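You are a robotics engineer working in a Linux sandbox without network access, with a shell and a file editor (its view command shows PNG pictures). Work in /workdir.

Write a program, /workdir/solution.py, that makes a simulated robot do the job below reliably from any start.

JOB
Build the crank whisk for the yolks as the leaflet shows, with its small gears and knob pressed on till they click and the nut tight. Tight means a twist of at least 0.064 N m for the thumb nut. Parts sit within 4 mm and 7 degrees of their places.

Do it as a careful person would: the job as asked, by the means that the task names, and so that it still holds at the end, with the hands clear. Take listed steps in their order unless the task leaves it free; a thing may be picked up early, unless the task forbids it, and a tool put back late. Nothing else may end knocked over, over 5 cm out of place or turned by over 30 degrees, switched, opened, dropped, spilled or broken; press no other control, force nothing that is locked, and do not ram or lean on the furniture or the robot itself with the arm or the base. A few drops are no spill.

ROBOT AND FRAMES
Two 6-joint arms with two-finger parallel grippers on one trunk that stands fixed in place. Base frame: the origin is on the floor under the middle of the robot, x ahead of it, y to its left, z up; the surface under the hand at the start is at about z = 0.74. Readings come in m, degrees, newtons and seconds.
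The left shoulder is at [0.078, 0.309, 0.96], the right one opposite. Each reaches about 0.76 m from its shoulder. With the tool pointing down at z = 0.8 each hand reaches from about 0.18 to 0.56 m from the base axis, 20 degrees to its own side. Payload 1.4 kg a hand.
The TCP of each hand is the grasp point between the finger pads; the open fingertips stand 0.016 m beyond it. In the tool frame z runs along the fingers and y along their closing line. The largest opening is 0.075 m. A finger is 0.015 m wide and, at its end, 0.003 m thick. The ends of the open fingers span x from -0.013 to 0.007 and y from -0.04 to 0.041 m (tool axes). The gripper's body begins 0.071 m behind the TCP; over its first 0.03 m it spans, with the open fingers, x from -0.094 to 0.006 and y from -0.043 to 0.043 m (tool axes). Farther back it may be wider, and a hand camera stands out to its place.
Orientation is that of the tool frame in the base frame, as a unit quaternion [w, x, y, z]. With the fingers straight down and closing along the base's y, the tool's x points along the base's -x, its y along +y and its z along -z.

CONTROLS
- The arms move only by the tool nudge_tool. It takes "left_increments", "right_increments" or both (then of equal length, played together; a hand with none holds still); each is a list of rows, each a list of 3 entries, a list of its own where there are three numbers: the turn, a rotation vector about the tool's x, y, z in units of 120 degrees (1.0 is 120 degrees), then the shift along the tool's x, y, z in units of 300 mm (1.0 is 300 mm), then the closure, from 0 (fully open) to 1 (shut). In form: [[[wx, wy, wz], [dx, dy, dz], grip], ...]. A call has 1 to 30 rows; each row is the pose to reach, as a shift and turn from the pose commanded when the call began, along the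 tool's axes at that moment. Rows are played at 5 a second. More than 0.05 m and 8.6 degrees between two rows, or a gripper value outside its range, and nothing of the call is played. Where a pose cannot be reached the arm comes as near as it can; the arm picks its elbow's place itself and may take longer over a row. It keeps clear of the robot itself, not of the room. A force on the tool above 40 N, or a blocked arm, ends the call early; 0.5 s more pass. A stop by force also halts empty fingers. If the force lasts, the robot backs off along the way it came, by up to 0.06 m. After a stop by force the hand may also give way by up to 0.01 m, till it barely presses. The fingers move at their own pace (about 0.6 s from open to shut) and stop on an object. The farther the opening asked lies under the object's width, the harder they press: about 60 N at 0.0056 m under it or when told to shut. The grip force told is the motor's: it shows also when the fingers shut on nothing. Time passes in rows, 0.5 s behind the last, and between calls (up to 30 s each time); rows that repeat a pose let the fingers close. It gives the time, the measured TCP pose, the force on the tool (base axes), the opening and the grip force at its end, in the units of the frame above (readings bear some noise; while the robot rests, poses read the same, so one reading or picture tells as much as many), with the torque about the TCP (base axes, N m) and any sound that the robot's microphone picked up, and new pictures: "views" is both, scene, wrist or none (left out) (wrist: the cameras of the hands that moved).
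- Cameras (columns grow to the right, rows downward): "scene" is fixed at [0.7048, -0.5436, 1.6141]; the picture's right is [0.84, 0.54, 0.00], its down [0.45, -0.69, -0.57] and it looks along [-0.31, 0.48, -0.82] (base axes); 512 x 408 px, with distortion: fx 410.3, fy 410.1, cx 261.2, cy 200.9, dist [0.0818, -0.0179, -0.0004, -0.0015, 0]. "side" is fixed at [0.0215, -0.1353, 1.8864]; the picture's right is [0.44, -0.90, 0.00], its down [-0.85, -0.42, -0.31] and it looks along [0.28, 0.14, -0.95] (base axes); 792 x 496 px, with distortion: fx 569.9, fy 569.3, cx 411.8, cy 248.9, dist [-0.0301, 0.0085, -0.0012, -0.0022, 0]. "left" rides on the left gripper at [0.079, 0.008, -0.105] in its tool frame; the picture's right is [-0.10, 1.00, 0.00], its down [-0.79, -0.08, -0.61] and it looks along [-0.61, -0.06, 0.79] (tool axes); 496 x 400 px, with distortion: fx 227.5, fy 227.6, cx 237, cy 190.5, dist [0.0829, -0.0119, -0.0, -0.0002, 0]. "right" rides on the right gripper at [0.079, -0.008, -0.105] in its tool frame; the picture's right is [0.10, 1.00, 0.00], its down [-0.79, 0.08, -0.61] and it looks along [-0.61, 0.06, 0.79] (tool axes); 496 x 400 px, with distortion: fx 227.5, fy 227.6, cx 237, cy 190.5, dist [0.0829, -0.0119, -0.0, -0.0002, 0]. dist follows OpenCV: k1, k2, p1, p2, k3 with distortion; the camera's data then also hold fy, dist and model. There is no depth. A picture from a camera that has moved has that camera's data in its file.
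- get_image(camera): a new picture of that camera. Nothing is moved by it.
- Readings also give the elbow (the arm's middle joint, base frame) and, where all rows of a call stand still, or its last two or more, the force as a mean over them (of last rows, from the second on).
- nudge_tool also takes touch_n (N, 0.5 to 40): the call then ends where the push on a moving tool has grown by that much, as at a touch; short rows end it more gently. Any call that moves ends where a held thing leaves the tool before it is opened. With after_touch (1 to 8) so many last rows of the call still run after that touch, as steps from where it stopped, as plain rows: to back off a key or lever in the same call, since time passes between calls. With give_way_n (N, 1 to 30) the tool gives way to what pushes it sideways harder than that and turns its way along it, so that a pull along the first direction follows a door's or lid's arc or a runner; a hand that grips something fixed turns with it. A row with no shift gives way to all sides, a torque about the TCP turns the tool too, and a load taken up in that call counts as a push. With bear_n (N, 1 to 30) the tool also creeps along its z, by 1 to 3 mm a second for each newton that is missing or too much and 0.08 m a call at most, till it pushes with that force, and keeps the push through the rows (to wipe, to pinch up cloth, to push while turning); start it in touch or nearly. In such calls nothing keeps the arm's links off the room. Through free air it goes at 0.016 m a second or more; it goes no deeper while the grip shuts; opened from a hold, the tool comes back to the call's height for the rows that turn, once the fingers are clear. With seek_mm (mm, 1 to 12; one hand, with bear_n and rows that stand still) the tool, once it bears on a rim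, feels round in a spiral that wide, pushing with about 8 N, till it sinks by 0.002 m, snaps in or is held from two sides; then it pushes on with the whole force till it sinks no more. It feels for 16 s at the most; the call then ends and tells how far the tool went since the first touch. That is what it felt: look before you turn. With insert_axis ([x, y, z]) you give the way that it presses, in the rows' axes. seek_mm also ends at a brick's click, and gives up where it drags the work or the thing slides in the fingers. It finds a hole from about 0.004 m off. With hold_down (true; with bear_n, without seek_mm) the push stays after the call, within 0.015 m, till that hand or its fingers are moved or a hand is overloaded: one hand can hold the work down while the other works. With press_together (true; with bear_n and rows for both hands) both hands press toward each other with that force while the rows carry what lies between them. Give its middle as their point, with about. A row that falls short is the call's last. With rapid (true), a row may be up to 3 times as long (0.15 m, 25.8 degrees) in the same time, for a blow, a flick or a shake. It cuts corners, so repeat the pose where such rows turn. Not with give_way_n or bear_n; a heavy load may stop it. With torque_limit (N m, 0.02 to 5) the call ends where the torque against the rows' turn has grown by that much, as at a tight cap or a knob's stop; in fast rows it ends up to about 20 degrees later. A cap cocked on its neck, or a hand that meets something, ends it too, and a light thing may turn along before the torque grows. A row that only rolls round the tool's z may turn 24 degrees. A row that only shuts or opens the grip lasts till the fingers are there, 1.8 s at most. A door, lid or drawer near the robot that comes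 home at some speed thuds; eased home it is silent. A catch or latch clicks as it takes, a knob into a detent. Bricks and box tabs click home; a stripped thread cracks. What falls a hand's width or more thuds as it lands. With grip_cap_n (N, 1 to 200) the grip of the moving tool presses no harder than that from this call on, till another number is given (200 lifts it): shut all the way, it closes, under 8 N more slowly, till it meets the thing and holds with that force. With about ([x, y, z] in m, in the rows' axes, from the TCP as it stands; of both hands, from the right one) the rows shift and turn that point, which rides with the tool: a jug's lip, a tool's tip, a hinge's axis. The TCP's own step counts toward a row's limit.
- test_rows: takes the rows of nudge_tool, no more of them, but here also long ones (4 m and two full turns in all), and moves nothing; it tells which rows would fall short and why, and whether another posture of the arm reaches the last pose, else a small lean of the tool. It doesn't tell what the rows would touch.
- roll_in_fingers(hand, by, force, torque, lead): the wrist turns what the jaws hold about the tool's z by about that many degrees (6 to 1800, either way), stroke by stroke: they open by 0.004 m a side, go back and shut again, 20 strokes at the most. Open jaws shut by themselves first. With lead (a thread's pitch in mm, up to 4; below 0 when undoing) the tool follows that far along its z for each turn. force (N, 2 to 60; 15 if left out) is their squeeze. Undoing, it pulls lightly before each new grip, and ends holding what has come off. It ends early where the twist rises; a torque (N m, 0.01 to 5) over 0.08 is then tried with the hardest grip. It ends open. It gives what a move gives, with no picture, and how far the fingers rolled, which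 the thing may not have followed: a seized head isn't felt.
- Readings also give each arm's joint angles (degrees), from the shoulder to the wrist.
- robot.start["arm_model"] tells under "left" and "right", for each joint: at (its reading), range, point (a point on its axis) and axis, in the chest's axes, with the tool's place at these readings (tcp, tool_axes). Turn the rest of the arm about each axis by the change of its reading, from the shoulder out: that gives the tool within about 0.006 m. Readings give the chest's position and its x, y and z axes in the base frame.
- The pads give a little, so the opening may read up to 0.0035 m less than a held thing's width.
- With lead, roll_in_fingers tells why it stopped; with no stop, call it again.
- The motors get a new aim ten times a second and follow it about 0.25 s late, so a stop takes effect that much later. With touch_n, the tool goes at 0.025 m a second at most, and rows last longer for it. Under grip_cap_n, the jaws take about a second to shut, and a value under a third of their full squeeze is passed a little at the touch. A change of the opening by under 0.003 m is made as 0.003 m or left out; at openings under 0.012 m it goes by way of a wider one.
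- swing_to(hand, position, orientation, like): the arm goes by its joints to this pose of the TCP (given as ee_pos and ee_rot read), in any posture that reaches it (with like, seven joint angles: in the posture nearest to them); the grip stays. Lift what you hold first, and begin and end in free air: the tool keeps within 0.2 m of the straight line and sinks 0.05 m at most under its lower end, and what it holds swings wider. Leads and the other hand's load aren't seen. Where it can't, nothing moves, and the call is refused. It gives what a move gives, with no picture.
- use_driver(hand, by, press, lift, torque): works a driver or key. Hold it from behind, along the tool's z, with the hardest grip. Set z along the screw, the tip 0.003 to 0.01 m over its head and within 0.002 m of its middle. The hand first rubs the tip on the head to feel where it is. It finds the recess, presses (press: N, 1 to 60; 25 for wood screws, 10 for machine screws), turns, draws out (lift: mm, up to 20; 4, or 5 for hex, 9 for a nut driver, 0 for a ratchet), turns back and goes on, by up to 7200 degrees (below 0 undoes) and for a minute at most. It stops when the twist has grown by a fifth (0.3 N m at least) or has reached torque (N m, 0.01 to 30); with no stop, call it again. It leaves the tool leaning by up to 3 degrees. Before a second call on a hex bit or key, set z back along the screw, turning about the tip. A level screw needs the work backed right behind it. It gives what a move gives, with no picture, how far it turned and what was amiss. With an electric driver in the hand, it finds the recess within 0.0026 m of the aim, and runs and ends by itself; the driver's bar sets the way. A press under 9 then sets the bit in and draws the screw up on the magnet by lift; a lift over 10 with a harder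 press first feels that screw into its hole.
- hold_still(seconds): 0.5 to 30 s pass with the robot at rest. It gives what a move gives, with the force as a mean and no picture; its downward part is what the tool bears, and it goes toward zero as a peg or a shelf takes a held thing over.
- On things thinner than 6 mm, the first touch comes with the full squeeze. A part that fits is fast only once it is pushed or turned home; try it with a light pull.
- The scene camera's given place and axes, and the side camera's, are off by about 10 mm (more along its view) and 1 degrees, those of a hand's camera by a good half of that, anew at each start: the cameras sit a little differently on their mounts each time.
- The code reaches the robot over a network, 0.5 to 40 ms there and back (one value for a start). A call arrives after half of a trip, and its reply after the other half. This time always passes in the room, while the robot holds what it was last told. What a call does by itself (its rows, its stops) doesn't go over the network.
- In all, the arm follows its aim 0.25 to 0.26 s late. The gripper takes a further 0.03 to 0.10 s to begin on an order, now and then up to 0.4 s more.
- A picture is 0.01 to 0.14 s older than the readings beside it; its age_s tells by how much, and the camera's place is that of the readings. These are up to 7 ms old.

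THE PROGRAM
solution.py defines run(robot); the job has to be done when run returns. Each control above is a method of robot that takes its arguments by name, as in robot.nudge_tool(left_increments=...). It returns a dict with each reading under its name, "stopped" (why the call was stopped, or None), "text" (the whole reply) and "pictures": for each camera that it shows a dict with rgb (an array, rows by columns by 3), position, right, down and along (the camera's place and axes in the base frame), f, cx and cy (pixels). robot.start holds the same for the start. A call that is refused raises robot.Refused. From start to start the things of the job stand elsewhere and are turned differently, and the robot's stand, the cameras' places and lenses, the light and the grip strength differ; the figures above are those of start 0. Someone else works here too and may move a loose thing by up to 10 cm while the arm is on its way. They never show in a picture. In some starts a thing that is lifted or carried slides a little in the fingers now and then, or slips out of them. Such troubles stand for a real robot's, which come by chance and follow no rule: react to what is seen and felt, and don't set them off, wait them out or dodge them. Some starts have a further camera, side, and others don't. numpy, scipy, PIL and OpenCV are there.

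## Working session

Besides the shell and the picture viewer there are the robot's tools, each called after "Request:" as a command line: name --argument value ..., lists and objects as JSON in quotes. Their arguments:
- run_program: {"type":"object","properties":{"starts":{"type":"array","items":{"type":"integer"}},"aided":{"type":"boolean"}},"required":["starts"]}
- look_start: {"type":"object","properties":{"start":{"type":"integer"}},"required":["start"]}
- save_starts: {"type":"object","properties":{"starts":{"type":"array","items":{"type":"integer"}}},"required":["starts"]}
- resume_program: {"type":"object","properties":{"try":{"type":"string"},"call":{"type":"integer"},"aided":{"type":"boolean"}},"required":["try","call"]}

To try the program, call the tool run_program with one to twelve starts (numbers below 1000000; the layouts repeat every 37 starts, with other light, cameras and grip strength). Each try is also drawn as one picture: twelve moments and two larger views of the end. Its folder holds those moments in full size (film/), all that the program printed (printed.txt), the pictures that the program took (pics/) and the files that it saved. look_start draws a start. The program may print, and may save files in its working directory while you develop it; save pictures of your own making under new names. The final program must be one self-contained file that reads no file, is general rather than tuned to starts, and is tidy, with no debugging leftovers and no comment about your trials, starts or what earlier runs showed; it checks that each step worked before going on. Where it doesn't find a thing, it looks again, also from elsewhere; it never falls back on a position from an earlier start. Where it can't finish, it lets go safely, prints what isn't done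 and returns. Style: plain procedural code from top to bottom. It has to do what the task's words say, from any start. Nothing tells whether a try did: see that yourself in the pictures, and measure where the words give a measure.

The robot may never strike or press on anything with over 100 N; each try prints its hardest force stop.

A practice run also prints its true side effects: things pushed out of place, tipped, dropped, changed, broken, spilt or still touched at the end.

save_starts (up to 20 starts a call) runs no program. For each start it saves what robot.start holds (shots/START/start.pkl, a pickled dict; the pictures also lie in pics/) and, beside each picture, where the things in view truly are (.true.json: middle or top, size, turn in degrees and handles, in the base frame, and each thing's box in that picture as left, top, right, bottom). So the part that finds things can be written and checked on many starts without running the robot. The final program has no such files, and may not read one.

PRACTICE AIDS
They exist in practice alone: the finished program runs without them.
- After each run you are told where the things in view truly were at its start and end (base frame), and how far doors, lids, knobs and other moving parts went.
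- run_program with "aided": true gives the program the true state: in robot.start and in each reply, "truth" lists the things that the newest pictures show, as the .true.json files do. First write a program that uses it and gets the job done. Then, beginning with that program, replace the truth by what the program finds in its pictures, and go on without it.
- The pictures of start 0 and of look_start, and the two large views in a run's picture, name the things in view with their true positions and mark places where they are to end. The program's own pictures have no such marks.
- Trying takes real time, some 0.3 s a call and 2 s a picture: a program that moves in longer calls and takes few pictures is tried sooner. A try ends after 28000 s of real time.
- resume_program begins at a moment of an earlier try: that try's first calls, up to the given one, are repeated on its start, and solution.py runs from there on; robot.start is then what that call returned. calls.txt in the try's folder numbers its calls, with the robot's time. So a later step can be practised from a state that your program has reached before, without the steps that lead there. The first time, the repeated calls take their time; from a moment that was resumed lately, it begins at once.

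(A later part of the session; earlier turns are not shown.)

```bash
cd /workdir; cat src/j_seat.py src/i_carry.py
```

```text
def in_mm(x, y, z, yaw=0.0):
    return frame(yaw_turn(yaw), np.array([x, y, z]) / 1000)


def built(kind=None):
    """The parts that are in their seats; these alone have a level, the height at which they belong."""
    return [thing for thing in WORLD["things"] if "level" in thing and kind in (None, thing["kind"])]


def move_whisk(base, pose):
    """Note that one part of the whisk stands in a new pose, and all the others with it."""
    change = pose @ inverse(base["pose"])
    for thing in [base] + built("knob") if base["kind"] == "crank" else built():
        thing["pose"] = pose if thing is base else change @ thing["pose"]


def sight_base(base, views):
    """Fit a part of the whisk anew, and correct each camera's place by it. Returns how well it shows."""
    solids, covers = SHAPES[base["kind"]], covers_near(base["pose"][:3, 3], base)
    before = base["pose"]  #dev
    upright = frame(yaw_turn(heading(base["pose"][:2, 0])), np.r_[base["pose"][:2, 3], base["level"]])
    move_whisk(base, track_pose(solids, upright, views, [2.5, 2.5, 0.05, 0.02, 0.02, 3], covers))
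    shifts = []  #dev
    for view in views:
        seen = apparent_pose(solids, base["pose"], view, 1.2, 0.8, covers)
        view["camera"] = base["pose"] @ inverse(seen) @ view["camera"]
        shifts.append((1000 * (seen - base["pose"])[:3, 3]).round(1).tolist())  #dev
    note("  base", base["kind"], shown(base["kind"], base["pose"], views, covers), (twist_between(before, base["pose"]) * np.r_[[1000] * 3, [57.3] * 3])[[0, 1, 5]], shifts)  #dev
    return shown(base["kind"], base["pose"], views, covers)


def fit_hold(hand, views, doubt):
    """Fit how a hand holds its part; doubt is how many mm it may have slid. Returns how well it shows."""
    arm, back = ARMS[hand], inverse(tool(hand))
    kind, hold = arm["held"]["kind"], arm["hold"]
    solids = SHAPES[kind]
    covers = [(shape, back @ pose) for shape, pose in covers_near(tool(hand)[:3, 3], arm["held"])]
    for view in views:
        edge_field(view)
    views = [dict(view, camera=back @ view["camera"]) for view in views]
    for _ in range(2 if doubt > 1 else 0):
        hold = hunt_pose(solids, hold, views, [doubt, 0.6, doubt, 1.5, 2 * doubt, 1.5], covers, 0.01 * UP)
        if KINDS[kind]["repeat"] < 360:
            hold = search_pose(solids, hold @ frame(spins(kind)), views, np.zeros((1, 3)), 0.0)[0][1]
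    hold = track_pose(solids, hold, views, [1.5, 1.2, 1.5, 2, 3, 2], covers, 0.01 * UP)
    score = shown(kind, hold, views, covers)
    note("  hold", kind, score, twist_between(arm["hold"], hold) * np.r_[[1000] * 3, [57.3] * 3])  #dev
    arm["hold"], arm["held"]["pose"] = hold, tool(hand) @ hold
    return score


def seat_goal(hand, base, seat):
    """The tool pose that brings the held part home; a round part keeps its present turn."""
    arm = ARMS[hand]
    pose = base["pose"] @ seat
    if HANDLING[arm["held"]["kind"]]["round"]:
        pose = pose @ frame(yaw_turn(heading((inverse(pose) @ tool(hand) @ arm["hold"])[:2, 0])))
    return pose @ inverse(arm["hold"])


def seat_error(thing, base, seat):
    """How far a part is from its seat: aside and above in mm, tilted and turned in degrees."""
    M = inverse(base["pose"] @ seat) @ thing["pose"]
    turned = 0.0 if HANDLING[thing["kind"]]["round"] else heading(M[:2, 0])
    return np.array([1000 * np.linalg.norm(M[:2, 3]), 1000 * M[2, 3], angle_between(M[:3, 2], UP), turned])


def sight_seat(hand, base, doubt):
    """Measure the whisk and the held part with both cameras. Returns how well each shows."""
    arm, watcher = ARMS[hand], OTHER[hand]
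    thing = arm["held"]
    thing["pose"] = tool(hand) @ arm["hold"]
    distance = np.linalg.norm((tool(hand) - tool(watcher) @ camera_mount(watcher))[:3, 3])
    views = [look_past(hand), look_past(watcher, distance + 0.012)]
    scores = sight_base(base, views), fit_hold(hand, views, doubt)
    snap("seat " + thing["kind"], views, [(thing["kind"], thing["pose"]), (base["kind"], base["pose"])], thing["pose"][:3, 3] + UP * 0.005, 0.16 if thing["kind"] in ("lid", "cover") else 0.09)  #dev
    return scores


def find_whisk():
    """Search the table for the whisk where it no longer shows in its place. Returns how far it has moved."""
    main = (built("lid") or built("bowl"))[0]
    kind, spot = main["kind"], spot_of(main["kind"], main["pose"])
    cells = table_cells(0.03)
    views = sweep(cells[np.linalg.norm((cells - spot)[:, :2], axis=1) < 0.18] * (1, 1, 0) + spot * UP)
    views = sorted(views, key=lambda view: np.linalg.norm(view["camera"][:3, 3] - spot))
    poses = [shifted(frame(yaw_turn(yaw), main["pose"][:3, 3]), d) for d in shift_grid(0.1, 0.04)
             for yaw in heading(main["pose"][:2, 0]) + np.arange(-40, 41, 10)]
    ranked = search_pose(SHAPES[kind], poses, views[:4], shift_grid(0.03, 0.004), 2.0)
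    poses = [hunt_pose(SHAPES[kind], pose, views, [3, 3, 0.5, 0.3, 0.3, 8]) for _, pose in ranked[:5]] + [main["pose"]]
    move_whisk(main, max(poses, key=lambda pose: support(SHAPES[kind], pose, views)))
    note("find whisk", 1000 * (spot_of(kind, main["pose"]) - spot))  #dev
    sight_base(main, close_views(main))
    return np.linalg.norm(spot_of(kind, main["pose"]) - spot)


def watch(hand, goal, seat_pose):
    """Bring the other hand's camera to see the held part enter its seat, from the side."""
    arm = ARMS[hand]
    thing, spec = arm["held"], HANDLING[arm["held"]["kind"]]
    near = shifted(goal, UP * (spec["entry"] + 4) / 1000)
    points = skin_points(thing["kind"], near @ arm["hold"], 80)
    points = np.r_[points[np.argsort(points[:, 2])[:50]], [seat_pose[:3, 3] + UP * spec["entry"] / 1000] * 15]
    beside = [joints_for(hand, pose) for pose in (near, goal, shifted(goal, UP * (spec["rise"] / 1000 + 0.02)))]
    distance = 0.14 + 0.45 * np.ptp(SKINS[thing["kind"]], axis=0).max()
    peer([OTHER[hand]], points, distance, 30, near @ camera_mount(hand), thing, beside)


def hover_over(hand, base, seat):
    """Carry the held part to high over its seat and measure both. Returns the tool pose that brings it home."""
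    arm = ARMS[hand]
    kind, hold = arm["held"]["kind"], arm["hold"]
    rise = HANDLING[kind]["rise"] / 1000
    goal = carry_goal(hand, base["pose"] @ seat, rise)[1]
    go_to(hand, shifted(goal, UP * rise))
    watch(hand, goal, base["pose"] @ seat)
    base_shown, part_shown = sight_seat(hand, base, 2.5)
    if part_shown < 0.7:
        arm["hold"] = hold
        base_shown, part_shown = sight_seat(hand, base, 6)
    if part_shown < 0.5:
        raise Trouble(f"the {kind} does not sit right in the fingers")
    if base_shown < 0.4:
        raise Lost("the whisk is not where it was")
    return seat_goal(hand, base, seat)


def line_up(hand, base, seat):
    """Bring the held part to just over its seat, with the other hand's camera watching."""
    arm = ARMS[hand]
    kind = arm["held"]["kind"]
    rise, entry = HANDLING[kind]["rise"] / 1000, HANDLING[kind]["entry"] / 1000 + 0.004
    for last in (False, True):
        goal = hover_over(hand, base, seat)
        postures = joints_for(hand, np.array([goal, shifted(goal, UP * entry)]))
        note("  room", joint_margin(postures), 1000 * hand_room(goal[None], hand_balls(arm["gap"]), obstacles()), carry_goal(hand, base["pose"] @ seat, rise)[0])  #dev
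        if joint_margin(postures).min() > 0.5 and hand_room(goal[None], hand_balls(arm["gap"]), obstacles())[0] > -0.0025:
            break
        if last or carry_goal(hand, base["pose"] @ seat, rise)[0] > 30:
            raise Trouble(f"the {kind} cannot be brought home as it is held")
    if arms_apart(hand, postures).min() < 0.005:
        watch(hand, goal, base["pose"] @ seat)
    settle(hand, shifted(goal, UP * rise), 0.0015)
    if not lower(hand, goal, np.arange(entry, rise, 0.025)[::-1]):
        raise Trouble(f"something is in the way of the {kind}")


def aim(hand, base, seat):
    """Hold the part exactly over its seat, by sight."""
    arm = ARMS[hand]
    entry = UP * (HANDLING[arm["held"]["kind"]]["entry"] + 4) / 1000
    for _ in range(3):
        goal = shifted(seat_goal(hand, base, seat), entry)
        settle(hand, goal, 0.001)
        meant = goal @ arm["hold"], base["pose"]
        sight_seat(hand, base, 1)
        change = twist_between(meant[0], goal @ arm["hold"]) - twist_between(meant[1], base["pose"])
        note("  change", change * np.r_[[1000] * 3, [57.3] * 3])  #dev
        if np.linalg.norm(change[:2]) < 0.001 and np.linalg.norm(change[3:5]) < 0.02:
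            break
    settle(hand, shifted(seat_goal(hand, base, seat), entry))


def forget(thing):
    WORLD["things"][:] = [other for other in WORLD["things"] if other is not thing]


def seek(kind, around=None):
    """Search for a missing part, and any others: first near a place, if one is given, then all over the table."""
    for radius, least in ((0.17, 0.75), (2, 0.7), (2, 0.2))[around is None:]:
        cells = table_cells(0.03)
        if radius < 1:
            cells = cells[np.linalg.norm((cells - around)[:, :2], axis=1) < radius]
        if kind in missing_kinds() and len(cells) and WORLD["sweeps"] < 12:
            WORLD["sweeps"] += 0.25 if radius < 1 else 1
            find_parts(sweep(cells), cells.min(0)[:2] - 0.03, cells.max(0)[:2] + 0.03, least, 7)
            note("seek", radius, missing_kinds(), WORLD["fits"])  #dev


def inspect(thing):
    """Fit a loose part anew in close pictures, and return these. If it is not there, it is sought instead."""
    kind, spot = thing["kind"], spot_of(thing["kind"], thing["pose"])
    views, covers = close_views(thing), covers_near(spot, thing)
    fits = [polish(kind, thing["pose"], views, covers)]
    if fits[0][0] < 1.3 or len(KINDS[kind]["rests"]) > 1:
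        fits.append(locate(kind, views, spot, 0.03 if thing.get("unsettled") else 0.008, KINDS[kind]["rests"], covers))
    score, pose = max(fits, key=lambda fit: fit[0])
    thing.update(pose=pose, trust=score, unsettled=False, seen=WORLD["reply"]["time_s"])
    note("inspect", kind, [round(f[0], 2) for f in fits], "trust", thing["trust"], "moved", 1000 * (spot_of(kind, pose) - spot), "tilt", angle_between(pose[:3, 2], UP))  #dev
    snap("inspect " + kind, views, [(kind, pose)])  #dev
    if score < max(0.75 - 0.08 * doubts_of(kind, pose), 0.55):
        WORLD["doubted"].append((kind, spot))
        forget(thing)
        seek(kind, spot)
        return None
    return views


def loose_parts():
    held = [id(arm["held"]) for arm in ARMS.values()]
    return [thing for thing in WORLD["things"] if thing["kind"] in KINDS and "level" not in thing and id(thing) not in held]


def recheck(point, reach, but=None, age=150):
    """Look again at the loose parts that may have been moved to within reach of a point, unless they were seen
    less than some seconds ago. True if all lie as known."""
    unmoved = True
    for thing in loose_parts():
        kind, spot = thing["kind"], spot_of(thing["kind"], thing["pose"])
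        distance = np.linalg.norm((skin_points(kind, thing["pose"]) - point)[:, :2], axis=1).min()
        if thing is not but and distance < reach + 0.1 and WORLD["reply"]["time_s"] >= thing.get("seen", -age) + age:
            unmoved &= inspect(thing) is not None and np.linalg.norm(spot_of(kind, thing["pose"]) - spot) < 0.008
    return unmoved


def room_for(thing, pose):
    """Whether a place meant for a thing is still as free as it was thought to be."""
    middle = spot_of(thing["kind"], pose)
    return recheck(middle, np.linalg.norm((skin_points(thing["kind"], pose) - middle)[:, :2], axis=1).max(), thing)


def go_to(hand, goal, **options):
    if not travel(hand, joints_for(hand, goal), **options):
        raise Trouble(f"the {hand} hand finds no way")


def settle(hand, goal, tolerance=0.0006, free=True):
    """Bring the tool exactly to a pose."""
    for _ in range(4):
        if move(hand, goal, free=free)["stopped"]:
            raise Trouble(f"the {hand} hand was stopped: {WORLD['reply']['stopped']}")
        if np.linalg.norm((tool(hand) - goal)[:3, 3]) < tolerance:
            break


def lower(hand, goal, heights, speed=0.006):
    """Go down to a pose by way of some heights over it. False if something holds the tool up."""
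    WORLD["place"] = goal[:3, 3]
    for height in heights:
        for extra in (0, 0.002, 0.005):
            if move(hand, shifted(goal, UP * (height - extra)), speed, free=height > 0.005 and not extra)["stopped"]:
                raise Trouble(f"the {hand} hand was stopped: {WORLD['reply']['stopped']}")
            over = tool(hand)[2, 3] - goal[2, 3] - height
            if not 0.0025 < over < 0.01:
                break
        if over > 0.0025:
            note("held up at", height, 1000 * (tool(hand) - goal)[:3, 3])  #dev
            return False
    return True


def lift(hand, height):
    """Go straight up as far as the arm allows, by height at the most."""
    poses = shifted(np.tile(tool(hand), (8, 1, 1)), np.arange(1, 9)[:, None] * UP * height / 8)
    count = np.cumprod(joint_margin(joints_for(hand, poses)) > 0.5).sum()
    return move(hand, poses[max(count, 1) - 1], 0.01)


def let_go(hand):
    """Open the fingers a little and leave what they held where it is."""
    arm = ARMS[hand]
    thing = arm["held"]
    thing["pose"] = tool(hand) @ arm["hold"]
    unloaded = arm["aim"] - load_lead(hand, arm["q"])
    play_rows(hand, [unloaded] * 5, [arm["grip"]] * 2 + [grip_for(opening(thing["kind"]))] * 3)
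    arm["held"] = None


def still_held(hand):
    arm = ARMS[hand]
    width = HANDLING[arm["held"]["kind"]]["width"] / 1000
    return min(0.4 * width - 0.0012, width - 0.006) < arm["gap"] < width + 0.005 and arm["gap"] >= width - 0.0048


def pick(hand, thing, grasp, views):
    """Take a thing with a grasp, after a last look from above it, and lift it."""
    arm, kind = ARMS[hand], thing["kind"]
    set_grip(hand, grip_for(opening(kind)))
    go_to(hand, shifted(thing["pose"] @ grasp, UP * HOVER), rest=2)
    pose, last, covers = thing["pose"], look_past(hand), covers_near(thing["pose"][:3, 3], thing)
    note("in sight", in_sight(thing, last))  #dev
    if in_sight(thing, last) > 0.5:
        pose = fit_pose(SHAPES[kind], pose, [last] + views, [1, 1, 0.3, 1, 1, 1], covers, (3, 2, 1.5))
        pose = apparent_pose(SHAPES[kind], pose, last, 2.0, 0.3, covers)
        note("hover", kind, shown(kind, pose, [last], covers), 1000 * (pose - thing["pose"])[:3, 3])  #dev
        snap("hover " + kind, [last], [(kind, pose)])  #dev
        if shown(kind, pose, [last], covers) < 0.55:
            raise Trouble(f"the {kind} is no longer where it was")
    thing["unsettled"], goal = True, pose @ grasp
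    if not lower(hand, goal, (0.025, 0.008)):
        raise Trouble(f"something is in the way to the {kind}")
    settle(hand, shifted(goal, UP * 0.008), 0.001)
    if not lower(hand, goal, (0,), 0.004):
        raise Trouble(f"the fingers do not get round the {kind}")
    if np.linalg.norm((tool(hand) - goal)[:3, 3] + 0.0005 * UP) > 0.001:
        settle(hand, shifted(goal, -0.0005 * UP), 0.001, False)
    if np.linalg.norm((tool(hand) - goal)[:3, 3]) > 0.004:
        raise Trouble(f"something pushes the fingers off the {kind}")
    shut_on(hand, HANDLING[kind]["width"] / 1000)
    if np.linalg.norm((tool(hand) - goal)[:3, 3]) > 0.008:
        set_grip(hand, grip_for(opening(kind)))
        raise Trouble(f"the fingers have met something other than the {kind}")
    hold = inverse(tool(hand)) @ pose
    centred = (inverse(grasp) - hold)[1, 3]
    arm.update(held=thing, hold=shifted(hold, (0, centred, 0)))
    note("gripped", kind, "gap", 1000 * arm["gap"], arm["squeeze"], "off", 1000 * (tool(hand) - goal)[:3, 3])  #dev
    if not still_held(hand) or lift(hand, HOVER)["stopped"] or not still_held(hand):
        raise Trouble(f"the {kind} is not in the fingers")


def carry_goal(hand, pose, rise):
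    """The cost and the pose of the best way for the tool to lower what it holds into a pose."""
    arm = ARMS[hand]
    kind, hold, spins = arm["held"]["kind"], arm["hold"], np.zeros(1)
    if HANDLING[kind]["round"]:
        hold, spins = hold @ frame(yaw_turn(heading(hold[1, :2]) - 90)), np.arange(0, 360, 5)
    goals = levelled(kind, pose) @ frame(turn(np.radians(spins)[:, None] * UP)) @ inverse(hold)
    costs = with_leeway(pose_costs(hand, goals, opening(kind), rise, obstacles()), 1) + 4 * goals[:, 2, 1] ** 2
    if np.isinf(costs).all():
        q = rough_joints(hand, goals)
        rooms = [joint_margin(q), joint_margin(rough_joints(hand, shifted(goals, UP * rise))) + 1,
                 500 * body_room(hand, q) + 1, 500 * ball_room(*arm_balls(hand, q), obstacles(), 0.01),
                 1000 * hand_room(goals, hand_balls(arm["gap"]), obstacles()) + 2]
        costs = 100 + goals[:, 2, 2] - np.minimum(rooms, 3).min(0) - 0.1 * np.minimum(rooms, 6).sum(0)
    return costs.min(), goals[costs.argmin()]


def put(hand, pose):
    """Set what a hand holds down in a pose."""
    thing, goal = ARMS[hand]["held"], carry_goal(hand, pose, HOVER)[1]
    go_to(hand, shifted(goal, UP * HOVER))
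    if lower(hand, goal, (0.02, 0.006)):
        lower(hand, goal, (-0.001,), 0.003)
    note("put", thing["kind"], 1000 * (tool(hand) - goal)[:3, 3], "gap", 1000 * ARMS[hand]["gap"])  #dev
    let_go(hand)
    if 1 < angle_between(pose[:3, 2], UP) < 45:
        thing["pose"] = set_down(thing["kind"], np.eye(3), spot_of(thing["kind"], thing["pose"]))
    lift(hand, HOVER + 0.02)


def put_aside(hand):
    """Set what a hand holds down in any free place."""
    thing = ARMS[hand]["held"]
    for _ in range(2):
        thing["pose"], options = tool(hand) @ ARMS[hand]["hold"], []
        for rest, releases in resting_places(hand, hand, thing, 4, 0.12):
            as_held = set_down(thing["kind"], thing["pose"][:3, :3], spot_of(thing["kind"], rest))
            releases += [(extra + 3, shifted(pose, UP * 0.005)) for extra, pose in releases] + [(20, as_held)]
            options += [(extra + carry_goal(hand, pose, HOVER)[0], pose) for extra, pose in releases]
        if not options:
            raise Trouble(f"there is no free place for the {thing['kind']}")
        pose = min(options, key=lambda option: option[0])[1]
        if not free_hands() or WORLD["failures"] > 4 or room_for(thing, pose):
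            break
    put(hand, pose)


def put_here(hand):
    """Lower what a hand holds till something bears it, and let it go."""
    arm = ARMS[hand]
    drop = place(tool(hand) @ arm["hold"], SKINS[arm["held"]["kind"]])[:, 2].min() - TABLE
    lower(hand, shifted(tool(hand), -UP * drop), np.arange(0, drop, 0.005)[::-1])
    let_go(hand)
    lift(hand, HOVER)


def loose(kind):
    """The best known loose part of a kind; it is sought if there is none."""
    for _ in range(2):
        things = [thing for thing in loose_parts() if thing["kind"] == kind]
        if things:
            return max(things, key=lambda thing: thing["trust"] + thing.get("shifts", 0))
        seek(kind)
    raise Trouble(f"no {kind} is to be seen")


def fetch(kind, seat):
    """Take a part so that it can be brought to its seat, by way of handier places if need be. Returns the hand."""
    for _ in range(8):
        thing = loose(kind)
        WORLD["place"] = spot_of(kind, thing["pose"])
        views = inspect(thing)
        if views:
            hand, grasp, release = plan_grasp(thing, seat)
            if release is None:
                pick(hand, thing, grasp, views)
                return hand
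            if room_for(thing, release):
                pick(hand, thing, grasp, views)
                put(hand, release)
                thing["shifts"] = thing.get("shifts", 0) + 1
    raise Trouble(f"the {kind} cannot be taken the right way round")
```

```bash
cd /workdir; cat src/d_parts.py src/zdev.py; cat L B
```

```text
def toothed(count, root, tip, root_width, tip_width):
    corners = ((root, -root_width), (tip, -tip_width), (tip, tip_width), (root, root_width))
    return [yaw_turn(360 * k / count)[:2, :2] @ corner for k in range(count) for corner in corners]


def block(x0, x1, y0, y1, low, high):
    return prism([(x0, y0), (x1, y0), (x1, y1), (x0, y1)], low, high)


def surface(solids, spacing=0.0025):
    """Points spread over shapes, to keep clear of."""
    points = []
    for solid in solids:
        if solid["kind"] == "wire":
            points.append(along_lines(solid["path"][:-1], solid["path"][1:], spacing)[0])
        elif solid["kind"] == "prism":
            flat = solid["outline"]
            grid = np.stack(np.meshgrid(*[np.arange(a, b, spacing) for a, b in zip(flat.min(0), flat.max(0))]), -1)
            grid = grid.reshape(-1, 2)
            grid = grid[inside([solid], np.c_[grid, np.full(len(grid), (solid["low"] + solid["high"]) / 2)])]
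            rim = along_lines(flat, np.roll(flat, -1, 0), spacing)[0]
            levels = np.linspace(solid["low"], solid["high"], 2 + int((solid["high"] - solid["low"]) / spacing))
            points += [np.c_[grid, np.full(len(grid), z)] for z in levels[[0, -1]]]
            points += [np.c_[rim, np.full(len(rim), z)] for z in levels]
        else:
            profile = solid["profile"]
            for r, z in np.r_[profile, along_lines(profile, np.roll(profile, -1, 0), spacing)[0]]:
                angle = np.arange(0, 1, 1 / np.ceil(1 + 6.3 * r / spacing)) * 2 * np.pi
                points.append(solid["at"] + np.c_[r * np.cos(angle), r * np.sin(angle), z + 0 * angle])
    return np.concatenate(points)


# Sizes are in mm, from the middle of each part's foot.
SOCKETS = [(21, -16), (-21, -16)]
POST = (0, 25)
CAGE = [(3, 19.7), (14.7, 22.4), (19.1, 32.1), (18.2, 46), (10.7, 56), (3, 65.3)]
SHAPES = {
    "bowl": [revolved([(0, 0), (61.5, 0), (62.3, 5.5), (0, 5.5)]),
             revolved([(58, 6), (69.6, 88), (67, 88), (55.3, 6)], clear=True)]
    + [revolved([(0, 5), (8.7, 5), (8.7, 25), (5.85, 25), (2.8, 22), (2.8, 7), (0, 7)], *at) for at in SOCKETS],
    "beater": [revolved([(0, 0), (1.1, 0), (2.66, 2.1), (2.66, 97.6), (0, 97.6)])]
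    + [wire([yaw_turn(30 + 60 * k) @ (r, 0, z) for r, z in CAGE], 0.9) for k in range(6)],
    "lid": [revolved([(0, 0), (65.5, 0), (65.5, 8.9), (73.4, 8.9), (74.55, 20.8), (68.5, 20.8), (68.5, 15), (0, 15)]),
            revolved([(0, 14), (4.8, 14), (4.8, 69), (2.8, 69.5), (2.5, 79), (0, 79)], *POST),
            block(-126.5, -73, -10.7, 10.7, 12, 24.5)]
    + [revolved([(0, 14.9), (3.4, 14.9), (3.4, 15.05), (0, 15.05)], *at) for at in SOCKETS],
    "small gear": [prism(toothed(12, 10.14, 13.41, 1.83, 0.96), 0, 10),
                   revolved([(0, 9.99), (7.5, 9.99), (7.5, 15), (6.4, 16), (0, 16)])],
    "drive gear": [prism(toothed(33, 32.1, 35.15, 2.0, 0.8), 0, 8.8),
                   revolved([(5.1, 8.79), (10.25, 8.79), (10.25, 36.5), (8, 36.5), (8, 52), (5.1, 52)])],
    "cover": [revolved([(0, 0), (67.5, 0), (67.5, 19.4), (0, 19.4)], clear=True),
              revolved([(11.6, 22), (17, 22), (17, 35), (11.6, 35)], *POST)],
    "crank": [revolved([(8.4, 0), (15, 0), (15, 15.8), (8.4, 15.8)]),
              prism([(12, -7.45)] + [(57.8 + 7.45 * np.sin(a), -7.45 * np.cos(a)) for a in np.linspace(0, np.pi, 7)]
                    + [(12, 7.45)], 0, 3.3),
              revolved([(0, 1), (3.83, 1), (3.83, 17.3), (1.9, 20), (0, 20)], 58.1, 0)],
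    "nut": [revolved([(3.05, 0), (13.55, 0), (13.55, 3), (12.3, 3.5), (12.3, 14.9), (3.05, 14.9)])],
    "knob": [revolved([(6.1, 0), (9.4, 0), (9.55, 15.3), (12.3, 22), (12.36, 31.7), (11, 34.4), (6.7, 38.1), (0, 38.1),
                       (0, 16), (4.3, 16), (4.3, 2)])],
    "green board": [block(-135, 135, -155, 155, 0, 10)],
    "wooden board": [block(-125, 125, -145, 145, 0, 10)]
    + [revolved([(3, 9), (11, 9), (11, 26), (3, 26)], x, -102) for x in (-50, 50)],
    "leaflet": [block(-210, 210, 0, 285, -3, 0)],
}
HULLS = dict(SHAPES, **{
    "beater": [SHAPES["beater"][0], revolved([(r + 0.5, z) for r, z in CAGE])],
    "small gear": [revolved([(0, 0), (11.5, 0), (11.5, 8), (10.5, 10), (7.5, 10), (7.5, 16), (0, 16)])],
    "cover": [revolved([(66, 0), (67.5, 0), (67.5, 19.4), (0, 19.4), (0, 18.5), (66, 18.5)]), SHAPES["cover"][1]],
    "drive gear": [revolved([(0, 0), (33.5, 0), (33.5, 9), (0, 9)]), SHAPES["drive gear"][1]],
})
SKINS = {kind: surface(solids, 0.006 if kind == "leaflet" else 0.0025) for kind, solids in HULLS.items()}
BOARDS = ("green board", "wooden board")

# count: how many there are; shade: redness, blueness and lightness against the table (None for steel);
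# spot, size: the middle of its patch in a picture, and its blur; yaw_step: how finely its turn is searched;
# repeat: after how many degrees it looks the same; rests: the tilts at which it lies still, the usual one first;
# support: the share of its edges that pictures of it show at the least.
KINDS = {
    "bowl": dict(count=1, shade=(-0.57, -0.02, -0.28), spot=(0, 0, 5), size=40, yaw_step=6, repeat=360,
                 rests=[0], support=0.42),
    "lid": dict(count=1, shade=(-0.66, -0.01, -0.1), spot=(0, 0, 15), size=45, yaw_step=4, repeat=360,
                rests=[0], support=0.55),
    "drive gear": dict(count=1, shade=(0.85, -0.23, -0.48), spot=(0, 0, 12), size=18, yaw_step=3.6, repeat=360 / 33,
                       rests=[0, 120], support=0.3),
    "small gear": dict(count=2, shade=(0.26, -1.02, -0.6), spot=(0, 0, 8), size=6, yaw_step=10, repeat=30,
                       rests=[0, 117, 180], support=0.24),
    "nut": dict(count=1, shade=(0, 0, -0.97), spot=(0, 0, 7), size=6, yaw_step=360, repeat=360,
                rests=[0, 92, 180], support=0.58),
    "knob": dict(count=1, shade=(0.25, -0.37, -0.15), spot=(0, 0, 21), size=6, yaw_step=360, repeat=360,
                 rests=[82, 0, 180], support=0.45),
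    "cover": dict(count=1, shade=(0.04, -0.12, 0.15), spot=(0, 25, 34), size=2, yaw_step=5, repeat=360,
                  rests=[0], support=0.42),
    "beater": dict(count=2, shade=None, spot=(0, 0, 44), size=8, yaw_step=20, repeat=60,
                   rests=[105], support=0.4),
    "crank": dict(count=1, shade=None, spot=(12, 0, 8), size=8, yaw_step=8, repeat=360,
                  rests=[0], support=0.48),
}


# ---- dev helpers
import pickle, time, json, os, glob, traceback
np.set_printoptions(precision=2, suppress=True, linewidth=200, legacy='1.25')
DEV = dict(calls=0, n=0, t0=time.time())
STD = ['time_s', 'chest position', 'chest axes'] + [h + '_' + k for h in SIDE for k in ('ee_pos', 'ee_rot', 'force', 'wrist_torque', 'finger_gap', 'finger_force', 'joint angles', 'elbow', 'mean force')]
class Counted:
    def __init__(s, r): s.r = r; s.start = r.start; s.Refused = r.Refused
    def __getattr__(s, k):
        f = getattr(s.r, k)
        def g(**a):
            DEV['calls'] += 1; r = f(**a); DEV['time'] = r.get('time_s', 0)
            if 'truth' in r: DEV['truth'] = r['truth']
            odd = [l for l in r['text'].split('\n') if l.split(':')[0] not in STD and 'joints allow' not in l and 'stops so far' not in l]
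            if odd and k != 'get_image': note('  >', k[:5], ' | '.join(odd)[:400])
            return r
        return g
def note(*a):
    with open('log.txt', 'a') as f: print(f"[{DEV['calls']} {time.process_time():.0f}s]", *[round(float(x), 3) if isinstance(x, (float, np.floating)) else x for x in a], file=f)
def slim(V): return [{k: x for k, x in v.items() if k not in ('features', 'matches', 'fields', 'clear')} for v in V]
def keep_survey(V, misfit):
    note('survey', len(V), misfit); tr = WORLD['robot'].start.get('truth')
    if tr is None: return
    for t in WORLD['robot'].get_image(camera='scene')['truth']:
        if not any(u['name'] == t['name'] and np.linalg.norm(np.subtract(u['centre'], t['centre'])) < .01 for u in tr): tr.append(t)
    pickle.dump((slim(V), tr, {h: (ARMS[h]['errors'], ARMS[h]['mount']) for h in SIDE}), open('survey.pkl', 'wb'))
def checkpoint(tag):
    W = {k: v for k, v in WORLD.items() if k not in ('robot', 'reply', 'trees')}
    pickle.dump((W, ARMS, DEV.get('time')), open(f"ck_{DEV['calls']}.pkl", 'wb')); note('CHECKPOINT', tag)
def restore(robot):
    """After resume_program: load the checkpoint named in /workdir/ck.txt (try call)."""
    if robot.start.get('time_s', 9) < 5: return False
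    run, call = open('/workdir/ck.txt').read().split()
    W, A, T = pickle.load(open(f'/workdir/runs/{run}/ck_{call}.pkl', 'rb'))
    WORLD.update(W); ARMS.update(A); [t.setdefault('level', TABLE) for t in W['things'] if t.get('built')]; [a.setdefault('twist', 0) for a in A.values()]; DEV['calls'] = int(call); note('restored', run, call); return True
def virt(v, P, size, px=300, gamma=.75):
    eye = v['camera'][:3, 3]; d = unit(P - eye); r = unit(np.cross(d, UP)); dn = np.cross(d, r); a = (np.arange(px) - px / 2 + .5) * size / px
    uv = project(v, P + a[None, :, None] * r + a[:, None, None] * dn).astype(np.float32)
    im = cv2.remap(v['rgb'], uv, None, cv2.INTER_CUBIC); im = (255 * (im / 255) ** gamma).astype(np.uint8)
    def to(Q):
        X = np.asarray(Q) - eye; X = X / (X @ d)[..., None] * np.linalg.norm(P - eye); return np.stack([X @ r, X @ dn], -1) * px / size + px / 2 - .5
    return im, to
def snap(tag, views, items, centre=None, size=None):
    """Save the views, with the edges of (kind, pose) items drawn in, and the data."""
    DEV['n'] += 1; name = f"s{DEV['calls']:04d}_{tag.replace(' ', '')}"; ims = []
    centre = spot_of(*items[0]) if centre is None else centre; size = size or max(.07, 1.3 * np.ptp(SKINS[items[0][0]], axis=0).max())
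    for v in views:
        im, to = virt(v, centre, size); raw = im.copy()
        for (kind, pose), col in zip(items, [(255, 0, 255), (255, 255, 0), (0, 255, 0)]):
            P, _ = part_edges(SHAPES[kind], pose, v, [(SHAPES[k], M) for k, M in items if M is not pose]); P = P[sample(v['clear'], project(v, P)) > .99]
            for p in to(P): cv2.circle(im, tuple(int(c) for c in np.round(p * 8)), 6, col, -1, cv2.LINE_AA, 3)
        cv2.putText(im, name[1:] + ' ' + v['hand'][0], (3, 12), 0, .4, (255, 255, 0)); ims += [raw, im]
    cv2.imwrite(name + '.jpg', np.concatenate(ims, 1)[..., ::-1])
    V = [dict({k: x for k, x in v.items() if k != 'fields'}, clear=v['clear'].astype(np.uint8), rgb=cv2.imencode('.png', v['rgb'])[1]) for v in views]
    import gzip; pickle.dump((V, items, WORLD['things'], WORLD['table'], DEV.get('truth')), gzip.open(name + '.pgz', 'wb', 1))
def weigh(hand, last):
    arm = ARMS[hand]; kind = arm['held']['kind']; u = load_lead(hand, last) / HANDLING[kind]['mass'] / FRICTION
    d = (last - arm['q'] + arm['sag'] + load_lead(hand, last)) / FRICTION
    with open('mass.txt', 'a') as f: print(DEV['calls'], kind, round(u @ d / (u @ u), 3), round(1 / np.linalg.norm(u), 3), np.degrees(last - arm['q']), np.degrees(arm['sag']), file=f)
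def nut_truth(always=False):
    if not (DEV.get('nut') or always): return ''
    return [(t['name'][:7], t['yaw']) for t in WORLD['robot'].get_image(camera='scene').get('truth', []) if t['name'][:7] in ('thumb n', 'crank a', 'beating', 'gear li')]
def judge():
    """Truth of the finished whisk in the lid's frame."""
    tr = []
    for cam in ('scene', 'left', 'right'):
        for t in WORLD['robot'].get_image(camera=cam).get('truth', []):
            if not any(u['name'] == t['name'] and u['centre'] == t['centre'] for u in tr): tr.append(t)
    B = [t for t in tr if t['name'] == 'beating bowl']
    if not B: return
    M = inverse(frame(yaw_turn(B[0]['yaw']), np.array(B[0]['centre']) - (0, 0, .044)))
    note('JUDGE', *[(t['name'].split()[-1][:5], *(1000 * place(M, t['centre'])).round().astype(int).tolist(), int(wrap(t['yaw'] - B[0]['yaw'])), t['tilt']) for t in tr if 'board' not in t['name'] and 'leaf' not in t['name'] and t is not B[0]])
DEV['nut'] = os.path.exists('/workdir/nut.txt')
_survey = survey
def survey():
    if not restore(WORLD['robot']): _survey(); checkpoint('survey')
#!/bin/bash
# L run-glob [from-call]: show logs
for d in /workdir/runs/$1; do echo "== $(basename $d)"; awk -v n=${2:-0} '{if ($0 ~ /^\[/) {split(substr($1,2),a," "); on=(a[1]+0>=n)}; if (on) print}' $d/log.txt | sed -E 's/ +/ /g; s/\[ /[/g' | cut -c1-${W:-220}; done
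#!/bin/bash
# B run: brief of a batch
for d in $(ls -dv /workdir/runs/$1_start*); do echo "== $(basename $d) $(tail -1 $d/log.txt | cut -d']' -f1)]"; grep -h 'TROUBLE\|CRASH\|lid twist\|find whisk\|thud\|crack' $d/log.txt | sed -E "s/'attempt', //; s/'fit_part', //; s/; the commanded pose is now the measured one//; s/ \[\('beating.*//" | cut -c1-170 | head -${N:-12}; done
```

```bash
cd /workdir; cat src/g_look.py; sed -n 1,110p src/h_grip.py
```

```text
# Postures of the left arm, high over the table, that tell the errors of its joints apart.
SURVEY = np.radians([[49, 12, 14, -31, -39, 71], [40, 28, -13, -20, -27, 62], [32, 25, -16, -26, -1, 50],
                     [30, 23, 10, -18, 27, -53], [19, 48, -28, -23, 34, -72], [23, 38, -34, -18, 6, -79],
                     [-9, -30, 39, -30, -11, -89], [-48, 39, -22, -31, 35, -60], [-35, 44, -38, -14, -1, -66],
                     [-30, 38, -16, -19, 31, -76], [-25, 41, -20, -16, 30, -65], [-6, 32, -27, -26, 0, 11],
                     [-17, 17, 10, -21, -31, 74], [-48, 14, 6, -18, 7, 89]])


def view_postures(hand, points, near, far):
    """Random postures in which a hand's camera sees one of the points past its fingers, and the camera's poses."""
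    random, count = WORLD["random"], len(points)
    wrist = np.radians(random.uniform((-15, -85, -65, -105), (15, 35, 65, 105), (count, 4)))
    wrist[:, 0] += np.radians(heading((points - shoulder(hand)).T))
    R = Rotation.from_euler("ZYX", wrist[:, :3]).as_matrix() @ turn(wrist[:, 3:] * UP) @ DOWN
    sight = unit(random.uniform((-0.65, -0.4, 1), (-0.17, 0.4, 1), (count, 3))) * random.uniform(near, far, (count, 1))
    q = rough_joints(hand, frame(R, points - np.einsum("nij,nj->ni", R, sight + camera_mount(hand)[:3, 3])))
    q = q[joint_margin(q) > 5]
    return q, true_tool(hand, q) @ camera_mount(hand, ARMS[hand]["errors"])


def in_picture(hand, cameras, points, gap):
    """For each pose of a hand's camera, which points lie in its picture clear of the fingers and the robot's stand."""
    view, eyes = ARMS[hand]["view"], cameras[:, None, :3, 3]
    own = (points - eyes) @ cameras[:, :3, :3]
    over = (eyes[..., 0] > 0.175) | (np.cross((0.175, 0, 0.86) - eyes, points - eyes)[..., 1] < 0)
    return over * sample(clear_area(dict(view, gap=gap), 8), project(dict(lens=view["lens"], camera=np.eye(4)), own))


def placed_balls(hand, q):
    """Centres and radii of the balls that fill an arm in a posture."""
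    balls = hand_balls(ARMS[hand]["gap"])
    centres, radii = arm_balls(hand, q)
    return np.r_[place(true_tool(hand, q), balls[:, :3]), centres], np.r_[balls[:, 3], radii]


def look_past(hand, farthest=1.0):
    """A picture in which what the other arm hides, up to some distance, is left out."""
    view = look(hand)
    centres, radii = placed_balls(OTHER[hand], ARMS[OTHER[hand]]["q"])
    depths = (centres - view["camera"][:3, 3]) @ view["camera"][:3, 2]
    near = (depths > 0.03) & (np.linalg.norm(centres - view["camera"][:3, 3], axis=1) < farthest)
    sizes = 1.5 + 1.2 * view["lens"]["f"] * radii[near] / depths[near]
    for spot, size in zip(np.round(8 * project(view, centres[near])), np.round(8 * sizes)):
        cv2.circle(view["clear"], (int(spot[0]), int(spot[1])), int(size), 0, -1, shift=3)
    return view


def open_sight(eyes, points, centres, radii):
    """The share of some points that balls do not hide, for each of some eyes."""
    sight = points - eyes[:, None]
    lengths = np.linalg.norm(sight, axis=-1, keepdims=True)
    along = (sight / lengths) @ np.swapaxes(centres - eyes[:, None], 1, 2)
    aside = ((centres - eyes[:, None]) ** 2).sum(-1)[:, None] - along ** 2
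    return 1 - ((aside < (1.2 * radii) ** 2) & (along > 0) & (along < lengths)).any(-1).mean(-1)


def viewpoints(hands, points, distance, slope, unlike, subject, beside):
    """The best few hands and postures for seeing some points from about some distance."""
    middle, options = (points.min(0) + points.max(0)) / 2, []
    others = obstacles(subject).data
    others = others[(np.linalg.norm(others - middle, axis=1) < distance) & (others[:, 2] > points[:, 2].min() + 0.01)]
    others = others[::max(1, len(others) // 300)]
    for hand in hands:
        q, cameras = view_postures(hand, np.tile(middle, (2500, 1)), distance, 1.7 * distance)
        sight = middle - cameras[:, :3, 3]
        length = np.linalg.norm(sight, axis=1)
        merit = distance / length / (1 + ((np.degrees(np.arcsin(-sight[:, 2] / length)) - slope) / 25) ** 2)
        merit *= in_picture(hand, cameras, points, ARMS[hand]["gap"]).mean(1) ** 3
        merit /= 1 + 0.4 * np.linalg.norm((q - ARMS[hand]["q"]) * JOINT_REACH, axis=1)
        if unlike is not None:
            merit *= 0.15 + np.cross(unit(sight * (1, 1, 0)), unit((middle - unlike[:3, 3]) * (1, 1, 0)))[:, 2] ** 2
        for other in beside:
            merit *= arms_apart(hand, q, other) > 0.015
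        best = np.argsort(-merit)[:min(250, np.count_nonzero(merit))]
        best = best[posture_room(hand, q[best], other=False) > 0.015][:60]
        centres, radii = placed_balls(OTHER[hand], beside[0]) if len(beside) else (np.zeros((0, 3)), np.zeros(0))
        shares = open_sight(cameras[best, :3, 3], points, np.r_[centres, others], np.r_[radii, np.full(len(others), 0.002)])
        options += [(-merit[k] * (0.05 + share) ** 1.5, hand, k, q[k]) for k, share in zip(best, shares)]
    return [(hand, q) for _, hand, _, q in sorted(options)[:6]]


def peer(hands, points, distance, slope, unlike=None, subject=None, beside=()):
    """Bring the best placed free camera to see some points, and return its hand.

    slope is the wanted angle of the view under the level; unlike is a camera whose view this one
    should cross; beside are postures of the other arm to keep clear of.
    """
    for scale in (1, 1.3, 1.7):
        for hand, q in viewpoints(hands, points, scale * distance, slope, unlike, subject, beside):
            if travel(hand, q, make_way=not len(beside), rest=2):
                return hand
        note("  no view", scale, hands)  #dev
    raise Trouble("no camera can get a view")


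def skin_points(kind, pose, count=40):
    return place(pose, SKINS[kind][np.linspace(0, len(SKINS[kind]) - 1, count).astype(int)])


def in_sight(thing, view):
    """The share of a thing that no other known thing hides in a picture."""
    others = obstacles(thing).data
    return open_sight(view["camera"][None, :3, 3], skin_points(thing["kind"], thing["pose"]), others, 0.0015)[0]


def free_hands():
    return [hand for hand in SIDE if ARMS[hand]["held"] is None]


def close_views(thing, slope=50):
    """Two close pictures of a thing from different sides."""
    points, views = skin_points(thing["kind"], thing["pose"]), []
    distance = 0.15 + 0.45 * np.ptp(SKINS[thing["kind"]], axis=0).max()
    beside = [arm["q"] for arm in ARMS.values() if arm["held"] is not None]
    for _ in range(2):
        hand = peer(free_hands(), points, distance, slope, views[0]["camera"] if views else None, thing, beside)
        views.append(look_past(hand))
    return views


def table_cells(step):
    """Places on the table within reach and in front of the leaflet."""
    cells = shift_grid(1.2, step, [TABLE])
    reach = np.min([np.linalg.norm((cells - shoulder(hand))[:, :2], axis=1) for hand in SIDE], 0)
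    keep = on_table(cells, 0.005) & (reach < 0.73)
    for thing in WORLD["things"]:
        if thing["kind"] == "leaflet":
            own = place(inverse(thing["pose"]), cells)
            keep &= (own[:, 2] > 0) | (np.abs(own[:, 0]) > 0.21)
    return cells[keep]


def sweep(cells):
    """Pictures from above all parts that show each of some places twice."""
    WORLD["floor"] = TABLE + 0.09
    options, qualities, chosen, views = [], [], {hand: [] for hand in SIDE}, []
    for hand in free_hands():
        q, cameras = view_postures(hand, cells[WORLD["random"].integers(len(cells), size=3000)], 0.21, 0.3)
        low = np.flatnonzero(true_tool(hand, q)[:, 2, 3] > TABLE + 0.12)[:500]
        low = low[posture_room(hand, q[low], other=False) > 0.02]
        sight = cells - cameras[low, None, :3, 3]
        length = np.linalg.norm(sight, axis=-1)
        clear = in_picture(hand, cameras[low], cells + 0.01 * UP, 0.075)
        qualities += list(clear * np.minimum(0.28 / length, 1) ** 4 * (sight[..., 2] < -0.5 * length))
        options += [(hand, posture) for posture in q[low]]
    need = np.full(len(cells), 2.0)
    for _ in range(20 if options else 0):
        gains = (np.minimum(qualities, need) * need).sum(1)
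        if gains.max() < min(8, 0.15 * len(cells)):
            break
        hand, q = options[gains.argmax()]
        chosen[hand].append(q)
        need = np.maximum(need - qualities[gains.argmax()], 0)
        qualities[gains.argmax()] *= 0
    try:
        for hand, postures in chosen.items():
            while postures:
                nearest = np.linalg.norm((postures - ARMS[hand]["q"]) * JOINT_REACH, axis=1).argmin()
                if travel(hand, postures.pop(nearest), grip=0.0, rest=2):
                    views.append(look_past(hand))
    finally:
        WORLD["floor"] = TABLE
    return views


def survey():
    """Calibrate both arms on the table's grain, then find the table, the furniture and the parts."""
    views = []
    for hand in ("right", "left"):
        ARMS[hand]["errors"] = ERROR_MEAN.copy()
        swing(OTHER[hand], mirrored(OTHER[hand], PARK))
        for k, q in enumerate(SURVEY):
            swing(hand, mirrored(hand, q), grip=float(k % 2), rest=2)
            views.append(look(hand))
    swing("left", PARK, grip=0.0)
    calibrate(views)
    for hand in SIDE:
        fit_mount(hand, views)
    if calibrate(views) > 1.5:
        raise Trouble("the cameras could not be calibrated")
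    for view in views:
        mount = camera_mount(view["hand"], ARMS[view["hand"]]["errors"])
        ARMS[view["hand"]]["view"] = dict(lens=view["lens"], rgb=view["rgb"], tool=np.eye(4), camera=mount)
    find_room(views)
    cells = table_cells(0.03)
    views += sweep(cells)
    misfit = calibrate(views)
    find_room(views)
    keep_survey(views, misfit)  #dev
    find_parts(views, cells.min(0)[:2] - 0.03, cells.max(0)[:2] + 0.03, 0.6, 3)
    for kind in missing_kinds()[:1]:
        seek(kind)


# How each part is gripped and fitted, in kg, mm and degrees. width: between the pads; stretches: heights where the
# pads may touch; lean: how far the fingers may point off its axis; round: whether its turn is of no matter;
# tip: how far it may lean when let go and still come to rest as meant; rise: from how high over its seat it is
# lowered; entry: the height where it begins to fit closely; rest: the height where it stays till pressed or turned.
HANDLING = {
    "bowl": dict(mass=0.44, width=5.5, stretches=[(72, 89)], lean=36, round=False, tip=0, rise=40, entry=0, rest=0),
    "beater": dict(mass=0.02, width=5.3, stretches=[(72, 97), (2, 18)], lean=126, round=True, tip=0, rise=92, entry=19, rest=0),
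    "lid": dict(mass=0.16, width=9.6, stretches=[(30, 68)], lean=72, round=False, tip=0, rise=45, entry=25, rest=0),
    "small gear": dict(mass=0.005, width=23, stretches=[(0.5, 10)], lean=114, round=True, tip=40, rise=30, entry=10, rest=0.5),
    "drive gear": dict(mass=0.04, width=20.5, stretches=[(11, 36)], lean=96, round=True, tip=36, rise=80, entry=64, rest=0),
    "cover": dict(mass=0.06, width=34, stretches=[(22, 35)], lean=72, round=False, tip=0, rise=76, entry=18, rest=0),
    "crank": dict(mass=0.03, width=30, stretches=[(0.5, 15.5)], lean=72, round=False, tip=0, rise=42, entry=16, rest=0),
    "nut": dict(mass=0.01, width=24.6, stretches=[(3, 14.9)], lean=102, round=True, tip=40, rise=30, entry=12, rest=5.5),
    "knob": dict(mass=0.01, width=24.6, stretches=[(21, 33)], lean=114, round=True, tip=0, rise=36, entry=17, rest=1),
}
HOVER = 0.045
TIP = np.array([0.0005, 0, 0.016])
NUT_PUSH = 8.0
NUT_TWIST = 0.13
THREAD, PITCH = 2160, 0.001
CRANK_TURN = -55


def opening(kind):
    """How wide the fingers open to take a part or to let it go."""
    return {"bowl": 0.03, "beater": 0.02}.get(kind, HANDLING[kind]["width"] / 1000 + 0.012)


def grasp_table(kind):
    """Tool poses in a part's frame, by way of holding and by turn round the part, with their costs."""
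    spec = HANDLING[kind]
    if "grasps" in spec:
        return spec["grasps"]
    poses, costs = [], []
    for low, high in spec["stretches"]:
        line = np.arange(low, high, 0.5)[:, None] * UP / 1000
        for lean in range(-spec["lean"], spec["lean"] + 1, 6):
            R = tool_turn(0, lean)
            for station in np.linspace(low + 1, high - 1, 4):
                for depth in (3, 6, 10):
                    M = frame(R, (station * UP - R @ (-depth / 6, 0, 15.3 - depth)) / 1000)
                    x, _, z = 1000 * place(inverse(M), line).T
                    contact = 0.5 * ((z < 14.5) & (z > -10) & (x < 5.3) & (x > np.maximum(0.94 * z - 17.8, -12))).sum()
                    if contact >= 4:
                        poses.append(M)
                        costs.append(8 / min(contact, 14) + (lean / 60) ** 2 + 3 / depth * abs(R[0, 2]))
    if kind == "bowl":
        poses = frame(turn([-0.142, 0, 0]), (0, 0.0558, 0)) @ poses
    axis = np.r_[POST if kind in ("lid", "cover") else (0, 0), 0] / 1000
    poses = frame(turn(np.radians(np.arange(0, 360, 10))[:, None] * UP), axis) @ np.array(poses)[:, None]
    tried, rooms = poses[:, :1] if spec["round"] or kind == "bowl" else poses, []
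    for balls in (hand_balls(opening(kind)), hand_balls(spec["width"] / 1000 + 0.005)):
        centres = balls[:, :3] @ np.swapaxes(tried[..., :3, :3], -1, -2) + tried[..., None, :3, 3]
        rooms.append(1000 * (cKDTree(SKINS[kind]).query(centres, distance_upper_bound=0.04)[0] - balls[:, 3]).min(-1))
    costs = np.array(costs)[:, None] + np.where(np.min(rooms, 0) > 1, 1.5 / np.clip(rooms[0], 1, 5), np.inf) + np.zeros(36)
    usable = np.isfinite(costs).any(1)
    spec["grasps"] = poses[usable], costs[usable]
    return spec["grasps"]


def levelled(kind, pose):
    """A round part's pose, spun about its axis so that its y lies level."""
    if not HANDLING[kind]["round"] or abs(pose[2, 2]) > 0.999:
        return pose
    return pose @ frame(yaw_turn(heading(pose[2, :2])))


def pose_costs(hand, poses, gap, rise, tree):
    """What it costs to lower the tool by rise into each of some poses: the less room and reach to spare, the more.
    A pose that grazes something is a last resort."""
    costs = np.full(len(poses), np.inf)
    low, high = rough_joints(hand, poses), rough_joints(hand, shifted(poses, UP * rise))
    margin = np.minimum(joint_margin(low), joint_margin(high) + 1)
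    good = np.flatnonzero(margin > 1.5)
    good = good[np.minimum(body_room(hand, low[good]), body_room(hand, high[good])) > 0]
    good = good[ball_room(*arm_balls(hand, low[good]), tree, 0.01) > 0.005]
    room, balls = np.full(len(poses), 0.008), hand_balls(gap)
    for height in (0, 0.008, 0.02, 0.04):
        room[good] = np.minimum(room[good], hand_room(shifted(poses[good], UP * height), balls, tree, 0.008))
        good = good[room[good] > -0.001]
    margin, room = margin[good], 1000 * room[good]
    costs[good] = np.where(margin > 2.5, 6 / np.maximum(margin - 1.5, 1), 25 - 5 * margin)
    costs[good] += np.where(room > 0.4, 2.5 / np.maximum(room + 0.6, 1), 14 - 8 * room)
    return costs


def grasp_costs(hand, thing, pose, rise, partner=None):
    """The cost of each grasp of a thing at some pose; partner's costs tell which ways of holding are of use."""
    kind = thing["kind"]
    grasps, own = grasp_table(kind)
    poses, costs = levelled(kind, pose) @ grasps, np.full(own.shape, np.inf)
    wanted = np.isfinite(own) & (poses[..., 2, 2] < 0.05) & (np.abs(poses[..., 2, 1]) < 0.55)
    if partner is not None:
        wanted &= np.isfinite(partner.min(1, keepdims=True) if HANDLING[kind]["round"] else partner)
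    if wanted.any():
        costs[wanted] = pose_costs(hand, poses[wanted], opening(kind), rise, obstacles(thing))
        costs[wanted] += 4 * poses[wanted][:, 2, 1] ** 2
    return costs


def with_leeway(costs, steps):
    """Costs of turns round a part, raised where the turns some steps to either side are worse."""
    return sum(np.clip(np.roll(costs, step, -1), costs, costs + 8) for step in (-steps, 0, 0, steps)) / 4


def cheapest(kind, taking, leaving):
    """The cost and the index of the best grasp for taking a part at one place and leaving it at another."""
    if HANDLING[kind]["round"]:
```

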